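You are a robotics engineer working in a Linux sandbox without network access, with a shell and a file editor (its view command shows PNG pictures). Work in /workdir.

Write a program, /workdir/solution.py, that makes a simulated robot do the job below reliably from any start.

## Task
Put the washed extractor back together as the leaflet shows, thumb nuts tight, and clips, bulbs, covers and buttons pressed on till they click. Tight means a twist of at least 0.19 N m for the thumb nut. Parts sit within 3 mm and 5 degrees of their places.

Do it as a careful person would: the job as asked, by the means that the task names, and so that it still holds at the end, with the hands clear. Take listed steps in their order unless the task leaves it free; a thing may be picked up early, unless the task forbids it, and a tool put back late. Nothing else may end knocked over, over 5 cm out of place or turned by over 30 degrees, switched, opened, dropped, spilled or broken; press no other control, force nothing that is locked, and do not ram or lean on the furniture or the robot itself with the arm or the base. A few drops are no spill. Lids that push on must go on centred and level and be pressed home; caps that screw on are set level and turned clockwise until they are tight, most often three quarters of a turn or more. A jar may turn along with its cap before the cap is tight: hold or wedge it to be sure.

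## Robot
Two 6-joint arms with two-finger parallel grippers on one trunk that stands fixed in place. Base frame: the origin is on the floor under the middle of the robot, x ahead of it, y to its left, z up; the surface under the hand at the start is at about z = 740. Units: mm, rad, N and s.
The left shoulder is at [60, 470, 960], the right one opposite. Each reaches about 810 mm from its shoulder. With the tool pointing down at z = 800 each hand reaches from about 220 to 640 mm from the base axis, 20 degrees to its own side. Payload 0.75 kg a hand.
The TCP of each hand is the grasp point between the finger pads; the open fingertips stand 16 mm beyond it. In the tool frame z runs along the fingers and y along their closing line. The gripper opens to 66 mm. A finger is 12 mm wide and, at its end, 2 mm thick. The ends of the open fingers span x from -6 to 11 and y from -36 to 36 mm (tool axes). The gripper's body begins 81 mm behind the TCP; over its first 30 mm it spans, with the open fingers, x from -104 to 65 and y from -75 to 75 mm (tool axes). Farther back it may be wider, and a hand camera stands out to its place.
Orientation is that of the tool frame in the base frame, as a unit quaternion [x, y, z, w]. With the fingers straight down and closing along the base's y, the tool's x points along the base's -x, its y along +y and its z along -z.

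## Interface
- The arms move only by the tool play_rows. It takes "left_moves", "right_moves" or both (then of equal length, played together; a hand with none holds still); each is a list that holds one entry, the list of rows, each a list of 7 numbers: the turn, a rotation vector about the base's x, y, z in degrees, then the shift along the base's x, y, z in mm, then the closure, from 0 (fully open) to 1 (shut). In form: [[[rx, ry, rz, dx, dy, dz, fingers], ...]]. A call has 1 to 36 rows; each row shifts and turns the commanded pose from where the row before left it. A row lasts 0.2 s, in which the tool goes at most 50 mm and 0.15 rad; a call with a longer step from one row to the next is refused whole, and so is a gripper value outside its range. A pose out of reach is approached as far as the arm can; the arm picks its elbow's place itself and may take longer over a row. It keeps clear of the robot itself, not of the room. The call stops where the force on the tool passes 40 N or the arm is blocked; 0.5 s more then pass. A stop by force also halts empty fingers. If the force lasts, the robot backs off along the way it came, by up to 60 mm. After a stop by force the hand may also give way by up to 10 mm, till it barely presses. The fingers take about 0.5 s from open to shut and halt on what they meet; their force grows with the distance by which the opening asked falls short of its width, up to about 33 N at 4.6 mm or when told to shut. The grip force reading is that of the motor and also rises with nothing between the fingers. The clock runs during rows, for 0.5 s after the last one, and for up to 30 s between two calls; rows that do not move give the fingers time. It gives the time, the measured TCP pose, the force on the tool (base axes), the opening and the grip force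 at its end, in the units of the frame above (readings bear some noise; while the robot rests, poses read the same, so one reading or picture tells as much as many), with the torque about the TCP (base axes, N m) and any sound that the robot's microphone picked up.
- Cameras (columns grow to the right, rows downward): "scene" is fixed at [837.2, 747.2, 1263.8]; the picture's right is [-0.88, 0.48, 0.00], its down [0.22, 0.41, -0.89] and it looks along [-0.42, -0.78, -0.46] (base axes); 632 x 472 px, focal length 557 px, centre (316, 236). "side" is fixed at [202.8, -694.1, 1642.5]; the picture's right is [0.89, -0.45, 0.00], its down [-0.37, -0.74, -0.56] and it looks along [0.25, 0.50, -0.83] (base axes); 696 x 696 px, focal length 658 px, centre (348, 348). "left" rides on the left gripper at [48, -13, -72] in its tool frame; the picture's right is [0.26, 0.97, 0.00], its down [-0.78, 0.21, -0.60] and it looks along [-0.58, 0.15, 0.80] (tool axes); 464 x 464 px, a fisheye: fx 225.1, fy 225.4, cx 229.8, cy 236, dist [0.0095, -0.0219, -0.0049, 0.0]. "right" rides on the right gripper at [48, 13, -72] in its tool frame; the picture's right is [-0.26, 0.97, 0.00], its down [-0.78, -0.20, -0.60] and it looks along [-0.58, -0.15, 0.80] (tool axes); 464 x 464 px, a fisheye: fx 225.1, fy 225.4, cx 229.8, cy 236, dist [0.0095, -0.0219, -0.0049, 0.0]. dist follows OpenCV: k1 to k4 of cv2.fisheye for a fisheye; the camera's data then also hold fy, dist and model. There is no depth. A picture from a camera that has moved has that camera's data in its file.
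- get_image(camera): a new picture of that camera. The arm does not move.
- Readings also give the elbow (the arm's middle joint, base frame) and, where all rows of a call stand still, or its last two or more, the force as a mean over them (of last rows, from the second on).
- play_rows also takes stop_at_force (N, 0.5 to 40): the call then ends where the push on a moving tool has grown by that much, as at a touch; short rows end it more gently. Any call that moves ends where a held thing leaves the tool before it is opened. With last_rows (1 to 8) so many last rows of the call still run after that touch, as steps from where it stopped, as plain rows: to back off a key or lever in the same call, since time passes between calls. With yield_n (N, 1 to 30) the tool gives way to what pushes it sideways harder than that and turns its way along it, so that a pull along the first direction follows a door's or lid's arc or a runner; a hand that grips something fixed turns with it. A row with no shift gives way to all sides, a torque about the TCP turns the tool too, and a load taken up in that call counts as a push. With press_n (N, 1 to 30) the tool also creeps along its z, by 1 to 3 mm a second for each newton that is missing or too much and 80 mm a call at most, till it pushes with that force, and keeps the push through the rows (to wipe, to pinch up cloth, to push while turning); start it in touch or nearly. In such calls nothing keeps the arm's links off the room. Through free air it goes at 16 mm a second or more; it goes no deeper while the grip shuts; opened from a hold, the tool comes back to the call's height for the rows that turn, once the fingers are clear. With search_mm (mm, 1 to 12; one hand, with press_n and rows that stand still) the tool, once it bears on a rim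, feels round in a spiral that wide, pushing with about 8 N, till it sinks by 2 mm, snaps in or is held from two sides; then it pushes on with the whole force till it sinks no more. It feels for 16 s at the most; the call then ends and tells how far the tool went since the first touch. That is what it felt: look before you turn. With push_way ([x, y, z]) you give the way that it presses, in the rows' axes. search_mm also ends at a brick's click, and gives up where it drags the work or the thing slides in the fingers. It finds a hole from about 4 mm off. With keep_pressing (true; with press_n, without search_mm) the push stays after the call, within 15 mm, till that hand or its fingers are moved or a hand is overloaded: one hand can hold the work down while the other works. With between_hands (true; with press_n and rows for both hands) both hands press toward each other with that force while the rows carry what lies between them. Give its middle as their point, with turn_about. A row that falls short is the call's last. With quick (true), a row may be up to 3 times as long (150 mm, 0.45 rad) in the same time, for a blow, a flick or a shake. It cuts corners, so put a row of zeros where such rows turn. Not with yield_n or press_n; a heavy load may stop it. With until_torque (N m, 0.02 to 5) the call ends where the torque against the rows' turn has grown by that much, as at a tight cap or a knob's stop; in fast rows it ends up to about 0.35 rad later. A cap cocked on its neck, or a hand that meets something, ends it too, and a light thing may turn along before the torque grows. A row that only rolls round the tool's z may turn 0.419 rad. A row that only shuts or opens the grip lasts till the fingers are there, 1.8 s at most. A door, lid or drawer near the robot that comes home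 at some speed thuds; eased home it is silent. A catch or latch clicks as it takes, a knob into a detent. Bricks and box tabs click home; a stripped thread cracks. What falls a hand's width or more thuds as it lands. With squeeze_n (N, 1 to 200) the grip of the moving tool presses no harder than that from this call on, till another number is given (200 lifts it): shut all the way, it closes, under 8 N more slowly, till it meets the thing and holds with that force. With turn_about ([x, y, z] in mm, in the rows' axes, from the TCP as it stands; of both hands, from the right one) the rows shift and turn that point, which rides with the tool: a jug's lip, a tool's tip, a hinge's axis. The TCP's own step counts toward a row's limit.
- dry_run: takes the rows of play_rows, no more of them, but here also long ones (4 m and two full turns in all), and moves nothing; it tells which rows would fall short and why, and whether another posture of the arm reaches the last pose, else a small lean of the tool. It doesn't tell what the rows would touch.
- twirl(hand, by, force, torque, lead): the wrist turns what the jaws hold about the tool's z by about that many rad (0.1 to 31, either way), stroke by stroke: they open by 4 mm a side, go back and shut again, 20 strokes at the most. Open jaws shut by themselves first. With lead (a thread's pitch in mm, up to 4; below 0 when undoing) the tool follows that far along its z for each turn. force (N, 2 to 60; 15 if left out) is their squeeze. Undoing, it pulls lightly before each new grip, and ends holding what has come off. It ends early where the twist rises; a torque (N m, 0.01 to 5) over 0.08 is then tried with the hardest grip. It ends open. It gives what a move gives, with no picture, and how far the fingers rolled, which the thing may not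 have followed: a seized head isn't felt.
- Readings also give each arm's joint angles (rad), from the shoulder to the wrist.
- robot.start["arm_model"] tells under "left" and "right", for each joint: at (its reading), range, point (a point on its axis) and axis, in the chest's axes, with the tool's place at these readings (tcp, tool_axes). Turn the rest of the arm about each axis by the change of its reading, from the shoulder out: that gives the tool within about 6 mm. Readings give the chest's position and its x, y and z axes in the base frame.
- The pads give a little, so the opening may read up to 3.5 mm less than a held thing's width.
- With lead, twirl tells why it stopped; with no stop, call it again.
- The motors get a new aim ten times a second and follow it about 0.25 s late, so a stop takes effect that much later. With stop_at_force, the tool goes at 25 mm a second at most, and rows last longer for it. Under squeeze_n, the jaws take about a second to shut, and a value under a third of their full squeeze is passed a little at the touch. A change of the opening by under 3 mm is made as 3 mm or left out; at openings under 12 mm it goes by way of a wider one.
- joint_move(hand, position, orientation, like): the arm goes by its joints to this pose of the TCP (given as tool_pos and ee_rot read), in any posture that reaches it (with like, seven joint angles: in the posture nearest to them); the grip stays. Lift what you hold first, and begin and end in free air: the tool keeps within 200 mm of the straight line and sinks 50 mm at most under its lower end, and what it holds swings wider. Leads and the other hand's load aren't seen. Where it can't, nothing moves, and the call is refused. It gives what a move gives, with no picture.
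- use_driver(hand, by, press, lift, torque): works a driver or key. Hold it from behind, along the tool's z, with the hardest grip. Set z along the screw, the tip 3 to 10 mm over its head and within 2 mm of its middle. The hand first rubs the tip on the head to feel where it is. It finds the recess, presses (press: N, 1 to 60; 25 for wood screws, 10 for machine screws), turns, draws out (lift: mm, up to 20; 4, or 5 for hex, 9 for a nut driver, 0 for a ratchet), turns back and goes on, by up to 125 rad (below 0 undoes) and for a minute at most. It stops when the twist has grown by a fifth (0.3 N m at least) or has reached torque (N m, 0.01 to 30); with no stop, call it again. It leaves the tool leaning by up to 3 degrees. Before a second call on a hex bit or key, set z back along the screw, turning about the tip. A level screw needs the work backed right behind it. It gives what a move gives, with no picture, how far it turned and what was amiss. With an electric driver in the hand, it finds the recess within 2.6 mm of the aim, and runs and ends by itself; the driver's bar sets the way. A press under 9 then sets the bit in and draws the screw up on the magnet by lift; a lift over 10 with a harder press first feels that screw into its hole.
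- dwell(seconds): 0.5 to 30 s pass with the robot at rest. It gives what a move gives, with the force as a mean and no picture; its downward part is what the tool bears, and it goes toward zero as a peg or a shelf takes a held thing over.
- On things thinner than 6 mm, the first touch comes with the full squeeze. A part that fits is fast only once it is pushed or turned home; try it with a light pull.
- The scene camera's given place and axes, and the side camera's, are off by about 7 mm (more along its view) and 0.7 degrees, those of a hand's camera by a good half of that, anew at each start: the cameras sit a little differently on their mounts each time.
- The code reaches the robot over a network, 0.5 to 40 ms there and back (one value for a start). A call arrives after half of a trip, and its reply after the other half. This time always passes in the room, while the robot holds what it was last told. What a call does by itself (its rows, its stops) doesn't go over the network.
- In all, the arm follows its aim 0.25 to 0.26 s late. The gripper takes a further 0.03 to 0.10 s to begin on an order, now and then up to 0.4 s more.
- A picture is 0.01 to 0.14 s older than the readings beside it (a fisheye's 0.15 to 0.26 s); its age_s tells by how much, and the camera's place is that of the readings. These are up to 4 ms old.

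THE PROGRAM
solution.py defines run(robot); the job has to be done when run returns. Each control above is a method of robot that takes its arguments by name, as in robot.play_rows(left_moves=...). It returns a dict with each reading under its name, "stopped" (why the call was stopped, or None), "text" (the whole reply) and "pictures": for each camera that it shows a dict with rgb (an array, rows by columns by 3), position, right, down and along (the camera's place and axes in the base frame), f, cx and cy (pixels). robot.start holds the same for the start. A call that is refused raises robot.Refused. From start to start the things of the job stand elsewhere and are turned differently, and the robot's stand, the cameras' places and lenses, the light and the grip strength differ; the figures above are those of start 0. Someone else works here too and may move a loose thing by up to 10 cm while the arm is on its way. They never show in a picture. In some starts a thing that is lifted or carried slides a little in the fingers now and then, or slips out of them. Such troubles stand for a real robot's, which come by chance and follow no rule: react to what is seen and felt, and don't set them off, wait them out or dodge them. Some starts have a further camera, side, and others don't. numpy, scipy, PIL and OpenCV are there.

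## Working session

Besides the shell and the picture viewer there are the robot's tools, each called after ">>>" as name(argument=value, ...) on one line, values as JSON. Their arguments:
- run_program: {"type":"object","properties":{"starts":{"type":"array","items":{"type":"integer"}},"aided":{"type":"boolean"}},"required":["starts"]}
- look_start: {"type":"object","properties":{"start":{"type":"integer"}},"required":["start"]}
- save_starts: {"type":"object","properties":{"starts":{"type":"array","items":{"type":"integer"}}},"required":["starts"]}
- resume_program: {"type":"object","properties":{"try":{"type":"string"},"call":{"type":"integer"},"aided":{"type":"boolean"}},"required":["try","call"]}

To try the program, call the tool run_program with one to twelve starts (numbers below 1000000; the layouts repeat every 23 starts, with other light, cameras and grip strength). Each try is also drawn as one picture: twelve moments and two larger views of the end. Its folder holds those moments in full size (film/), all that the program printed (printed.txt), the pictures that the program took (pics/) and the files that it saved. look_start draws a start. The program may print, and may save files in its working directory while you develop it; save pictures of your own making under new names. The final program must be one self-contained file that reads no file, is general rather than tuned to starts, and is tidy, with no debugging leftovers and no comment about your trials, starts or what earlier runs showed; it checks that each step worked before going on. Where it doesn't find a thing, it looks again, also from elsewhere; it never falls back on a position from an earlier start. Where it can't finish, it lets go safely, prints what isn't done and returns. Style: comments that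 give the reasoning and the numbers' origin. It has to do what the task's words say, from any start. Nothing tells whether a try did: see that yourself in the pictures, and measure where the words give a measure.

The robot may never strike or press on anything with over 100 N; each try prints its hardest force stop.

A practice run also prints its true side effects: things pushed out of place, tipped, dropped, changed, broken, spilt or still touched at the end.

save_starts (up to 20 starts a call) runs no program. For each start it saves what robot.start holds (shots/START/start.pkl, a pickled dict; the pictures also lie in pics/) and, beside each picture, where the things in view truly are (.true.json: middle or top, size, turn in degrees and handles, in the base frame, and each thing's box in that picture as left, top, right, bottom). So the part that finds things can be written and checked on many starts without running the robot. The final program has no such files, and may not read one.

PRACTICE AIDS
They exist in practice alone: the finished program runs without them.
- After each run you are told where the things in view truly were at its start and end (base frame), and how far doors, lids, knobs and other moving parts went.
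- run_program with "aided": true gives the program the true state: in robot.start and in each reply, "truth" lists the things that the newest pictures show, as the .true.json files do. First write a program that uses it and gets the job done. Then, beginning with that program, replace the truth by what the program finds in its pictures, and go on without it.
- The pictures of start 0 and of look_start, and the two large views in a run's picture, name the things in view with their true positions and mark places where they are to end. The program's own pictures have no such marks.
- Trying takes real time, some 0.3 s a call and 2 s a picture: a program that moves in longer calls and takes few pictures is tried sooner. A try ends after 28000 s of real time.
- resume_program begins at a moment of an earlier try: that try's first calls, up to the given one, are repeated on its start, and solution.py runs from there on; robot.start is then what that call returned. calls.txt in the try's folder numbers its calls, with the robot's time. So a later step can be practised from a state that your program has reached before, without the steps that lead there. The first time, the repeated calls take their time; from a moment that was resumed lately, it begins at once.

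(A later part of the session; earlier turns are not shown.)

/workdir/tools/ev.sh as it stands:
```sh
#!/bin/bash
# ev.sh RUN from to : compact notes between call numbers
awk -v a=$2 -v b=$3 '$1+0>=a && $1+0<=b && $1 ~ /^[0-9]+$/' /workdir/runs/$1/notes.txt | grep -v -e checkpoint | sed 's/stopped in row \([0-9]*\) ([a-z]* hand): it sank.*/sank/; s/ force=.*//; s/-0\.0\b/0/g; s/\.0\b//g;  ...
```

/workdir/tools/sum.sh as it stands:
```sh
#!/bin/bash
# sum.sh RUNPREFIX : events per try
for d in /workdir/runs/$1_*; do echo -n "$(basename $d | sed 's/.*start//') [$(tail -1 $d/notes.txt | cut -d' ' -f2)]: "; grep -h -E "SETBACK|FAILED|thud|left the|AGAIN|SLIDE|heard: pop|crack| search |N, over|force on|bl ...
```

>>> run_program(starts=[111,112], aided=true)

```text
start 111: the program ran to its end; ended at 2152 s after 1491 calls; force stops 1, the hardest at 40 N; side effects: none; picture: runs/022_start111/film.png
truly, at the start (base frame, mm): countertop extractor middle [469.0, -150.0, 773.0], turned -92.0 degrees; fan impeller middle [349.0, 232.0, 758.0], turned -88.0 degrees; fan guard middle [387.0, -522.0, 754.0], turned -90.0 degrees; charcoal filter middle [567.0, 238.0, 755.0], turned -88.0 degrees; grease filter middle [570.0, 123.0, 755.0], turned -88.0 degrees; charcoal filter middle [570.0, -410.0, 755.0], turned -90.0 degrees; grease filter middle [570.0, -525.0, 755.0], turned -90.0 degrees; grease cup middle [385.0, 136.0, 760.0], turned 176.0 degrees; thumb nut middle [469.0, 146.0, 751.0], turned -88.0 degrees; thumb nut middle [481.0, -421.0, 751.0], turned -168.0 degrees; thumb nut middle [272.0, -432.0, 747.0], turned -138.0 degrees; filter clip middle [372.0, 76.0, 753.0], turned -126.0 degrees; plug-in bulb middle [289.0, -239.0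, 748.0], turned -3.0 degrees; lamp cover middle [301.0, -84.0, 757.0], turned 9.0 degrees; filter clip middle [307.0, -377.0, 753.0], turned 163.0 degrees; plug-in bulb middle [440.0, -640.0, 748.0], turned -47.0 degrees
truly, at the end (base frame, mm): countertop extractor middle [461.0, -154.0, 773.0], turned -93.0 degrees; fan impeller middle [493.0, -157.0, 770.0], turned -122.0 degrees; fan guard middle [494.0, -156.0, 802.0], turned -93.0 degrees; charcoal filter middle [498.0, -37.0, 771.0], turned -93.0 degrees; grease filter middle [498.0, -38.0, 796.0], turned -93.0 degrees; charcoal filter middle [485.0, -274.0, 771.0], turned -93.0 degrees; grease filter middle [485.0, -274.0, 796.0], turned -93.0 degrees; grease cup middle [373.0, -210.0, 790.0], turned 87.0 degrees; thumb nut middle [558.0, -160.0, 803.0], turned -177.0 degrees; thumb nut middle [493.0, -156.0, 781.0], turned -150.0 degrees; thumb nut middle [428.0, -153.0, 803.0], turned -170.0 degrees; filter clip middle [435.0, -33.0, 802.0], turned -117.0 degrees; plug-in bulb middle [386.0, -2.0, 807.0], turned 66.0 degrees; lamp cover middle [386.0, -2.0, 810.0], turned 41.0 degrees; filter clip middle [422.0, -272.0, 802.0], turned -167.0 degrees; plug-in bulb middle [370.0, -298.0, 807.0], turned 57.0 degrees
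END []

start 112: the program ran to its end; ended at 2570 s after 1928 calls; force stops 0; side effects: none; picture: runs/022_start112/film.png
truly, at the start (base frame, mm): countertop extractor middle [544.0, -50.0, 773.0], turned -91.0 degrees; fan impeller middle [507.0, 463.0, 754.0], turned 8.0 degrees; fan guard middle [437.0, -422.0, 754.0], turned -90.0 degrees; charcoal filter middle [620.0, 350.0, 755.0], turned -90.0 degrees; grease filter middle [620.0, 235.0, 755.0], turned -90.0 degrees; charcoal filter middle [620.0, -310.0, 755.0], turned -90.0 degrees; grease filter middle [620.0, -425.0, 755.0], turned -90.0 degrees; grease cup middle [639.0, 459.0, 756.0], turned 21.0 degrees; thumb nut middle [514.0, 320.0, 751.0], turned 135.0 degrees; thumb nut middle [520.0, -335.0, 751.0], turned -90.0 degrees; thumb nut middle [314.0, -285.0, 747.0], turned -132.0 degrees; filter clip middle [357.0, 330.0, 753.0], turned -51.0 degrees; plug-in bulb middle [320.0, 278.0, 748.0], turned 40.0 degrees; lamp cover middle [361.0, 92.0, 757.0], turned 133.0 degrees; filter clip middle [438.0, -334.0, 753.0], turned -100.0 degrees; plug-in bulb middle [345.0, -186.0, 748.0], turned 166.0 degrees
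truly, at the end (base frame, mm): countertop extractor middle [545.0, -51.0, 773.0], turned -92.0 degrees; fan impeller middle [577.0, -53.0, 770.0], turned -95.0 degrees; fan guard middle [577.0, -52.0, 802.0], turned 88.0 degrees; charcoal filter middle [583.0, 69.0, 771.0], turned -92.0 degrees; grease filter middle [583.0, 66.0, 796.0], turned -92.0 degrees; charcoal filter middle [573.0, -172.0, 771.0], turned -92.0 degrees; grease filter middle [572.0, -173.0, 796.0], turned -93.0 degrees; grease cup middle [462.0, -108.0, 790.0], turned 88.0 degrees; thumb nut middle [642.0, -55.0, 803.0], turned 106.0 degrees; thumb nut middle [577.0, -53.0, 781.0], turned -131.0 degrees; thumb nut middle [512.0, -50.0, 803.0], turned 50.0 degrees; filter clip middle [517.0, 70.0, 802.0], turned 78.0 degrees; plug-in bulb middle [469.0, 100.0, 807.0], turned -15.0 degrees; lamp cover middle [469.0, 100.0, 810.0], turned 131.0 degrees; filter clip middle [508.0, -170.0, 802.0], turned -87.0 degrees; plug-in bulb middle [456.0, -196.0, 807.0], turned -5.0 degrees
END []
```

```bash
cd /workdir && bash tools/sum.sh 022 && ls runs/021_start111/pics | grep png | tail -22 | tr '\n' ' '; echo; ls runs/021_start112/pics | grep png | tail -75 | tr '\n' ' '; cat tools/mont.py; tail -130 runs/021_start111/calls.txt | awk '{printf "%s:%s:%s ", $1,$2,substr($4,1,1)}'
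```

```text
111 [t2152]: ; 887 - SLIDE [-85 0 0]; 1029 clip has moved; 1226 > force on tool passed its limit at 40; 1233 r AGAIN tilt=-00x2; 1457 - SLIDE [76 -0 -0]
112 [t2570]: ; 872 thumb nut doesn't go in; 1500 grease has moved; 1799 grease cup doesn't go in
846_right.png 849_right.png 855_right.png 858_right.png 868_right.png 875_right.png 879_right.png 882_right.png 885_right.png 891_right.png 899_right.png 902_right.png 909_right.png 917_right.png 920_right.png 926_right.png 935_right.png 970_right.png 974_left.png 977_left.png 986_left.png 990_left.png 
439_right.png 448_right.png 458_right.png 468_right.png 477_right.png 484_right.png 493_right.png 502_right.png 512_right.png 522_right.png 525_right.png 531_right.png 534_right.png 538_right.png 547_right.png 550_right.png 557_right.png 563_right.png 574_right.png 578_right.png 582_right.png 585_right.png 588_right.png 596_right.png 602_right.png 615_right.png 620_right.png 630_right.png 639_right.png 649_right.png 658_right.png 667_right.png 676_right.png 686_right.png 695_right.png 703_right.png 714_right.png 723_right.png 731_right.png 740_right.png 750_right.png 759_right.png 768_right.png 776_right.png 786_right.png 795_right.png 803_right.png 812_right.png 820_right.png 827_right.png 836_right.png 845_right.png 856_left.png 859_left.png 866_left.png 875_right.png 879_right.png 885_right.png 889_right.png 900_right.png 903_right.png 906_right.png 915_right.png 918_right.png 927_right.png 931_right.png 942_right.png 946_right.png 961_right.png 964_right.png 968_right.png 978_right.png 983_right.png 986_right.png 990_right.png import cv2,numpy as np,sys,os
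def mont(files,out,cols=3,size=640,crop=None):
    t=[]
    for f in files:
        im=cv2.imread(f) if isinstance(f,str) else f
        if crop: im=im[crop[1]:crop[3],crop[0]:crop[2]]
        im=cv2.resize(im,(size,int(size*im.shape[0]/im.shape[1])),interpolation=cv2.INTER_CUBIC)
        if isinstance(f,str): cv2.putText(im,os.path.basename(f)[:-4],(5,20),0,.6,(0,0,255),2)
        t.append(im)
    h=max(a.shape[0] for a in t)
    t=[np.pad(a,((0,h-a.shape[0]),(0,0),(0,0))) for a in t]
    while len(t)%cols: t.append(np.zeros_like(t[0]))
    cv2.imwrite(out,np.vstack([np.hstack(t[i:i+cols]) for i in range(0,len(t),cols)]))
if __name__=='__main__':
    mont(sys.argv[4:],sys.argv[1],int(sys.argv[2]),int(sys.argv[3]))
1147:1710.8:p 1148:1711.8:p 1149:1712.7:p 1150:1713.8:d 1151:1713.9:g 1152:1715.1:p 1153:1716.0:p 1154:1717.0:p 1155:1718.1:p 1156:1719.2:p 1157:1720.4:p 1158:1723.1:p 1159:1724.1:p 1160:1725.4:p 1161:1726.5:p 1162:1727.7:d 1163:1727.7:g 1164:1732.8:p 1165:1733.9:d 1166:1734.0:g 1167:1735.2:p 1168:1736.3:d 1169:1736.3:g 1170:1737.7:p 1171:1739.2:p 1172:1740.4:p 1173:1745.7:p 1174:1746.9:d 1175:1746.9:g 1176:1748.5:p 1177:1749.6:d 1178:1749.7:g 1179:1750.9:p 1180:1751.8:p 1181:1753.0:p 1182:1754.1:p 1183:1755.2:p 1184:1756.4:p 1185:1757.5:p 1186:1767.8:p 1187:1769.0:d 1188:1769.0:g 1189:1771.8:p 1190:1774.6:p 1191:1777.5:p 1192:1778.7:p 1193:1780.0:p 1194:1781.2:p 1195:1782.3:d 1196:1782.3:g 1197:1787.6:p 1198:1792.5:p 1199:1793.6:d 1200:1793.7:g 1201:1794.9:p 1202:1796.0:p 1203:1797.0:p 1204:1797.9:p 1205:1798.8:p 1206:1800.4:p 1207:1803.1:p 1208:1805.9:p 1209:1808.6:p 1210:1809.6:p 1211:1810.7:p 1212:1811.8:p 1213:1813.0:d 1214:1813.0:g 1215:1814.4:p 1216:1815.6:d 1217:1815.6:g 1218:1817.0:p 1219:1818.2:p 1220:1819.7:p 1221:1821.2:p 1222:1822.4:d 1223:1822.4:g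 1224:1823.8:p 1225:1824.9:d 1226:1825.0:g 1227:1826.2:p 1228:1827.3:p 1229:1828.5:p 1230:1829.6:p 1231:1830.7:p 1232:1833.5:p 1233:1835.9:p 1234:1838.7:p 1235:1839.8:p 1236:1841.2:p 1237:1842.3:p 1238:1843.4:d 1239:1843.5:g 1240:1848.7:p 1241:1853.9:p 1242:1855.0:d 1243:1855.0:g 1244:1856.2:p 1245:1857.4:p 1246:1858.3:p 1247:1859.2:p 1248:1860.8:p 1249:1862.3:p 1250:1863.5:d 1251:1863.5:g 1252:1864.9:p 1253:1865.8:p 1254:1866.8:p 1255:1867.9:d 1256:1867.9:g 1257:1869.1:p 1258:1870.1:p 1259:1871.2:p 1260:1872.4:p 1261:1873.5:p 1262:1874.7:p 1263:1875.8:p 1264:1892.5:p 1265:1894.1:p 1266:1895.2:d 1267:1895.2:g 1268:1898.1:p 1269:1900.9:p 1270:1903.8:p 1271:1905.0:p 1272:1906.3:p 1273:1907.4:p 1274:1908.6:d 1275:1908.6:g 1276:1914.0:p 
```

```bash
cd /workdir && P=runs/021_start111/pics; python3 tools/mont.py v/m1.png 4 400 $(for n in 1163 1175 1178 1188 1196 1200 1214 1226 1239 1243 1267 1275; do ls $P/${n}_*.png; done); P=runs/021_start112/pics; python3 tools/mont.py v/m2.png 4 400 $(ls $P | grep png | sed 's/_/ /' | sort -n | sed 's/ /_/' | awk -F_ '$1>=900' | head -20 | sed "s#^#$P/#"); bash tools/ev.sh 022_start111 1200 1290
```

```text
1203 - body sup=1.00 n=182 off=[-0.1 0.4 0.1 0 -0.2 0]
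1203 r inspect bulb at=[-0.4 -1.3 -2.4] want=1.00 sup=0.83 n=73 true=[311,2,807] y66 t0
1203 r MOVE lamp cover at=[539.5 -500.2 744] tilts=[0 -0.1] cost=15.69 to=seat
1206 r find lamp cover merit=0.91 moved=[-0.2 -0.7 0.4 0.1 -0.2 0]
1209 r find lamp cover merit=0.81 moved=[0.1 0.2 1.4 0.2 -0.2 0]
1211 r grip off=[-0.6 0 -0.1 0 0.1 0] missed=0.61 width=40.90 want=43
1215 r sight lamp cover held=0.88 slid=[0.3 0.1 -0.5 -0.2 0.5 0] w=40.90
1215 - body sup=0.99 n=166 off=[0.6 -0.5 -0.4 -0.1 0 0]
1218 r sight lamp cover held=0.74 slid=[-0.6 -0.3 0.4 0.1 -1.7 0] w=40.90
1218 - body sup=1.00 n=164 off=[0.2 -0.6 -0.5 0.1 0 0]
1220 r offered at=[-0.5 0.1 9] bias=[0 0 0]
1221 lower[-0.7 0.9 4.8][-1.2 2.1 3.9][-1.7 2.4 3.2][-1.9 2.7 2.8][-1.8 2.9 2.4]
1226 > stopped in row 5 (right hand): the force on the tool passed its limit at 40 N (the readings are from after the stop)
1226 r pressed by=20 at=[-2.3 3 1.7] F=[1.1 0.2 3.3] w=41.20
1227 r pressed by=27 at=[-2.2 3 1.6] F=[-1.3 -1.7 28.5] w=41.20
1228 r pressed by=33 at=[-2.1 2.8 1.6] F=[-1.7 -1.4 34.2] w=41.20
1229 r relaxed at=[-2.3 2.6 1.6] F=[0.5 -0.3 1.3]
1233 - body sup=1.00 n=220 off=[0.2 -0.2 -0.8 0.2 0 0]
1233 r inspect lamp cover at=[-0.9 1.4 -1.6] want=1.00 sup=0.64 n=150 true=
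1233 r AGAIN tilt=-0.10
1236 - body sup=1.00 n=221 off=[0.2 0 -1.1 0.2 -0.1 0]
1236 r inspect lamp cover at=[-0.6 1.2 -1.3] want=1.00 sup=0.68 n=151 true=
1239 r grip off=[-0.2 -0.6 0.5 -0.5 0.3 0.3] missed=0.47 width=41.50 want=43
1240 r pressed by=20 at=[0.5 0.1 0.2] F=[-0.2 0 24.6] w=41.50
1241 r pressed by=27 at=[0.4 0 0] F=[-2.2 0.6 27.6] w=41.50
1242 r pressed by=33 at=[0.3 -0.2 -0.2] F=[-1.9 -0.6 34.7] w=41.50
1243 r relaxed at=[0 -0.4 -0.2] F=[1.9 3.3 3.2]
1247 - body sup=0.98 n=220 off=[0.2 -0.4 -0.6 0.1 -0.1 -0.2]
1247 r inspect lamp cover at=[-0.5 -0.1 -2.5] want=1.00 sup=0.87 n=125 true=
1247 r AGAIN tilt=-0.10
1250 - body sup=1.00 n=222 off=[0 0.2 -0.9 0.2 -0.1 0]
1250 r inspect lamp cover at=[-0.6 -0.7 -1.6] want=1.00 sup=0.78 n=151 true=
1253 r grip off=[0.3 1.6 0.1 -0.4 0.3 -0.2] missed=0.47 width=40.60 want=43
1256 r sight lamp cover held=0.86 slid=[-0.3 -0.1 1.6 -0.4 0.2 0] w=40.60
1256 - body sup=1.00 n=160 off=[-0.3 -0.1 -0.5 0 -0.1 0]
1259 r sight lamp cover held=0.81 slid=[-0.2 0 0.7 -0.4 -0.1 0] w=40.60
1259 - body sup=1.00 n=163 off=[0 -0.2 -0.7 0.1 0 0]
1260 r offered at=[0.1 -0.1 9.1] bias=[0 0 0]
1261 lower[-0.3 0.7 4][-1.2 -0.1 2.6][-1 -0.9 -1.7]
1264 > heard: snap
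1264 r pressed by=20 at=[-0.9 -1.2 -3.1] F=[-1.5 0.2 24.3] w=40.60
1265 r relaxed at=[-1.1 -1.3 -3.2] F=[-0.9 1.3 8]
1269 - body sup=0.98 n=217 off=[0.6 -0.3 -0.4 0 -0.1 -0.2]
1269 r inspect lamp cover at=[-0.3 -0.4 -4.1] want=1.00 sup=0.85 n=123 true=
1269 r MOVE lamp cover at=[441.5 -420.1 744] tilts=[0 -0.1] cost=15.94 to=seat
1272 r find lamp cover merit=0.95 moved=[0 -1.1 -0.1 0.2 -0.3 0]
1275 r find lamp cover merit=0.87 moved=[0.1 0.5 0.2 0.1 -0.3 0]
1278 r grip off=[1 -0.2 0.9 -0.4 0.8 -0.1] missed=1.20 width=41.20 want=43
1282 r sight lamp cover held=0.82 slid=[0.3 0.3 -1.1 -0.5 -0.4 0] w=41.20
1282 - body sup=0.99 n=174 off=[-1 1 0.2 0 0.1 0.1]
1286 r sight lamp cover held=0.81 slid=[-0.3 -0.5 0.2 0.6 -0.8 0] w=41.20
1286 - body sup=1.00 n=151 off=[-0.6 0.6 0.2 0 -0.1 0.1]
1290 r offered at=[-0.4 0 9.2] bias=[0 0 0]ls: cannot access 'runs/021_start111/pics/1175_*.png': No such file or directory
ls: cannot access 'runs/021_start111/pics/1178_*.png': No such file or directory
ls: cannot access 'runs/021_start111/pics/1188_*.png': No such file or directory
ls: cannot access 'runs/021_start111/pics/1196_*.png': No such file or directory
ls: cannot access 'runs/021_start111/pics/1239_*.png': No such file or directory
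ls: cannot access 'runs/021_start111/pics/1243_*.png': No such file or directory
ls: cannot access 'runs/021_start111/pics/1267_*.png': No such file or directory
ls: cannot access 'runs/021_start111/pics/1275_*.png': No such file or directory
```

View /workdir/v/m1.png

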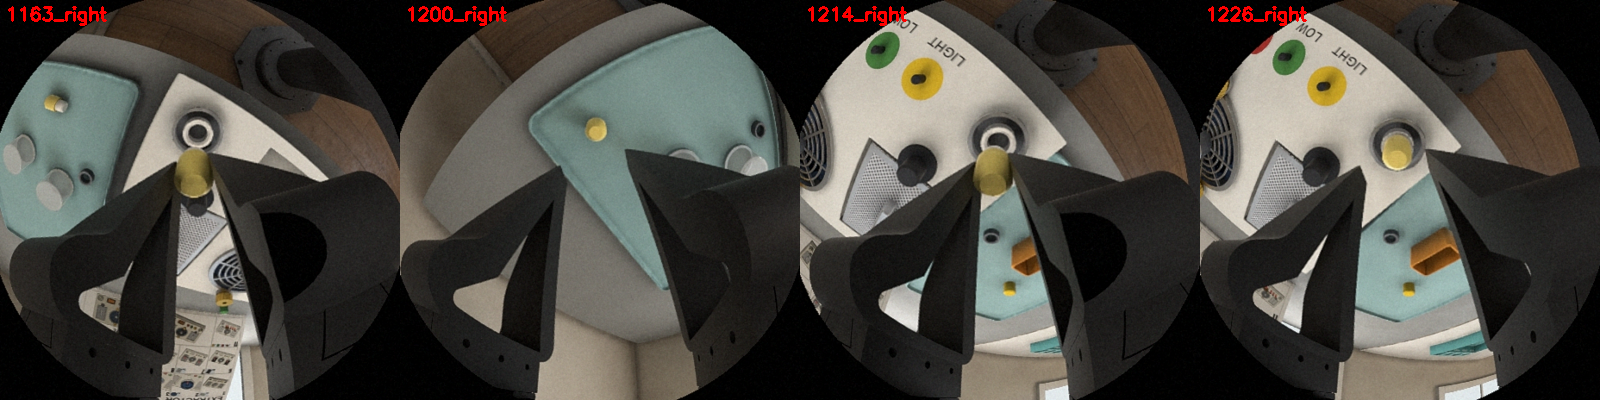

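```bash
cd /workdir && P=runs/021_start111/pics; python3 tools/mont.py v/m1.png 5 380 $(ls $P | grep png | sed 's/_/ /' | sort -n | sed 's/ /_/' | tail -15 | sed "s#^#$P/#"); P=runs/021_start112/pics; python3 tools/mont.py v/m2.png 6 320 $(ls $P | grep png | sed 's/_/ /' | sort -n | sed 's/ /_/' | awk -F_ '$1>=875' | head -30 | sed "s#^#$P/#")
```

```text
(no output)
```

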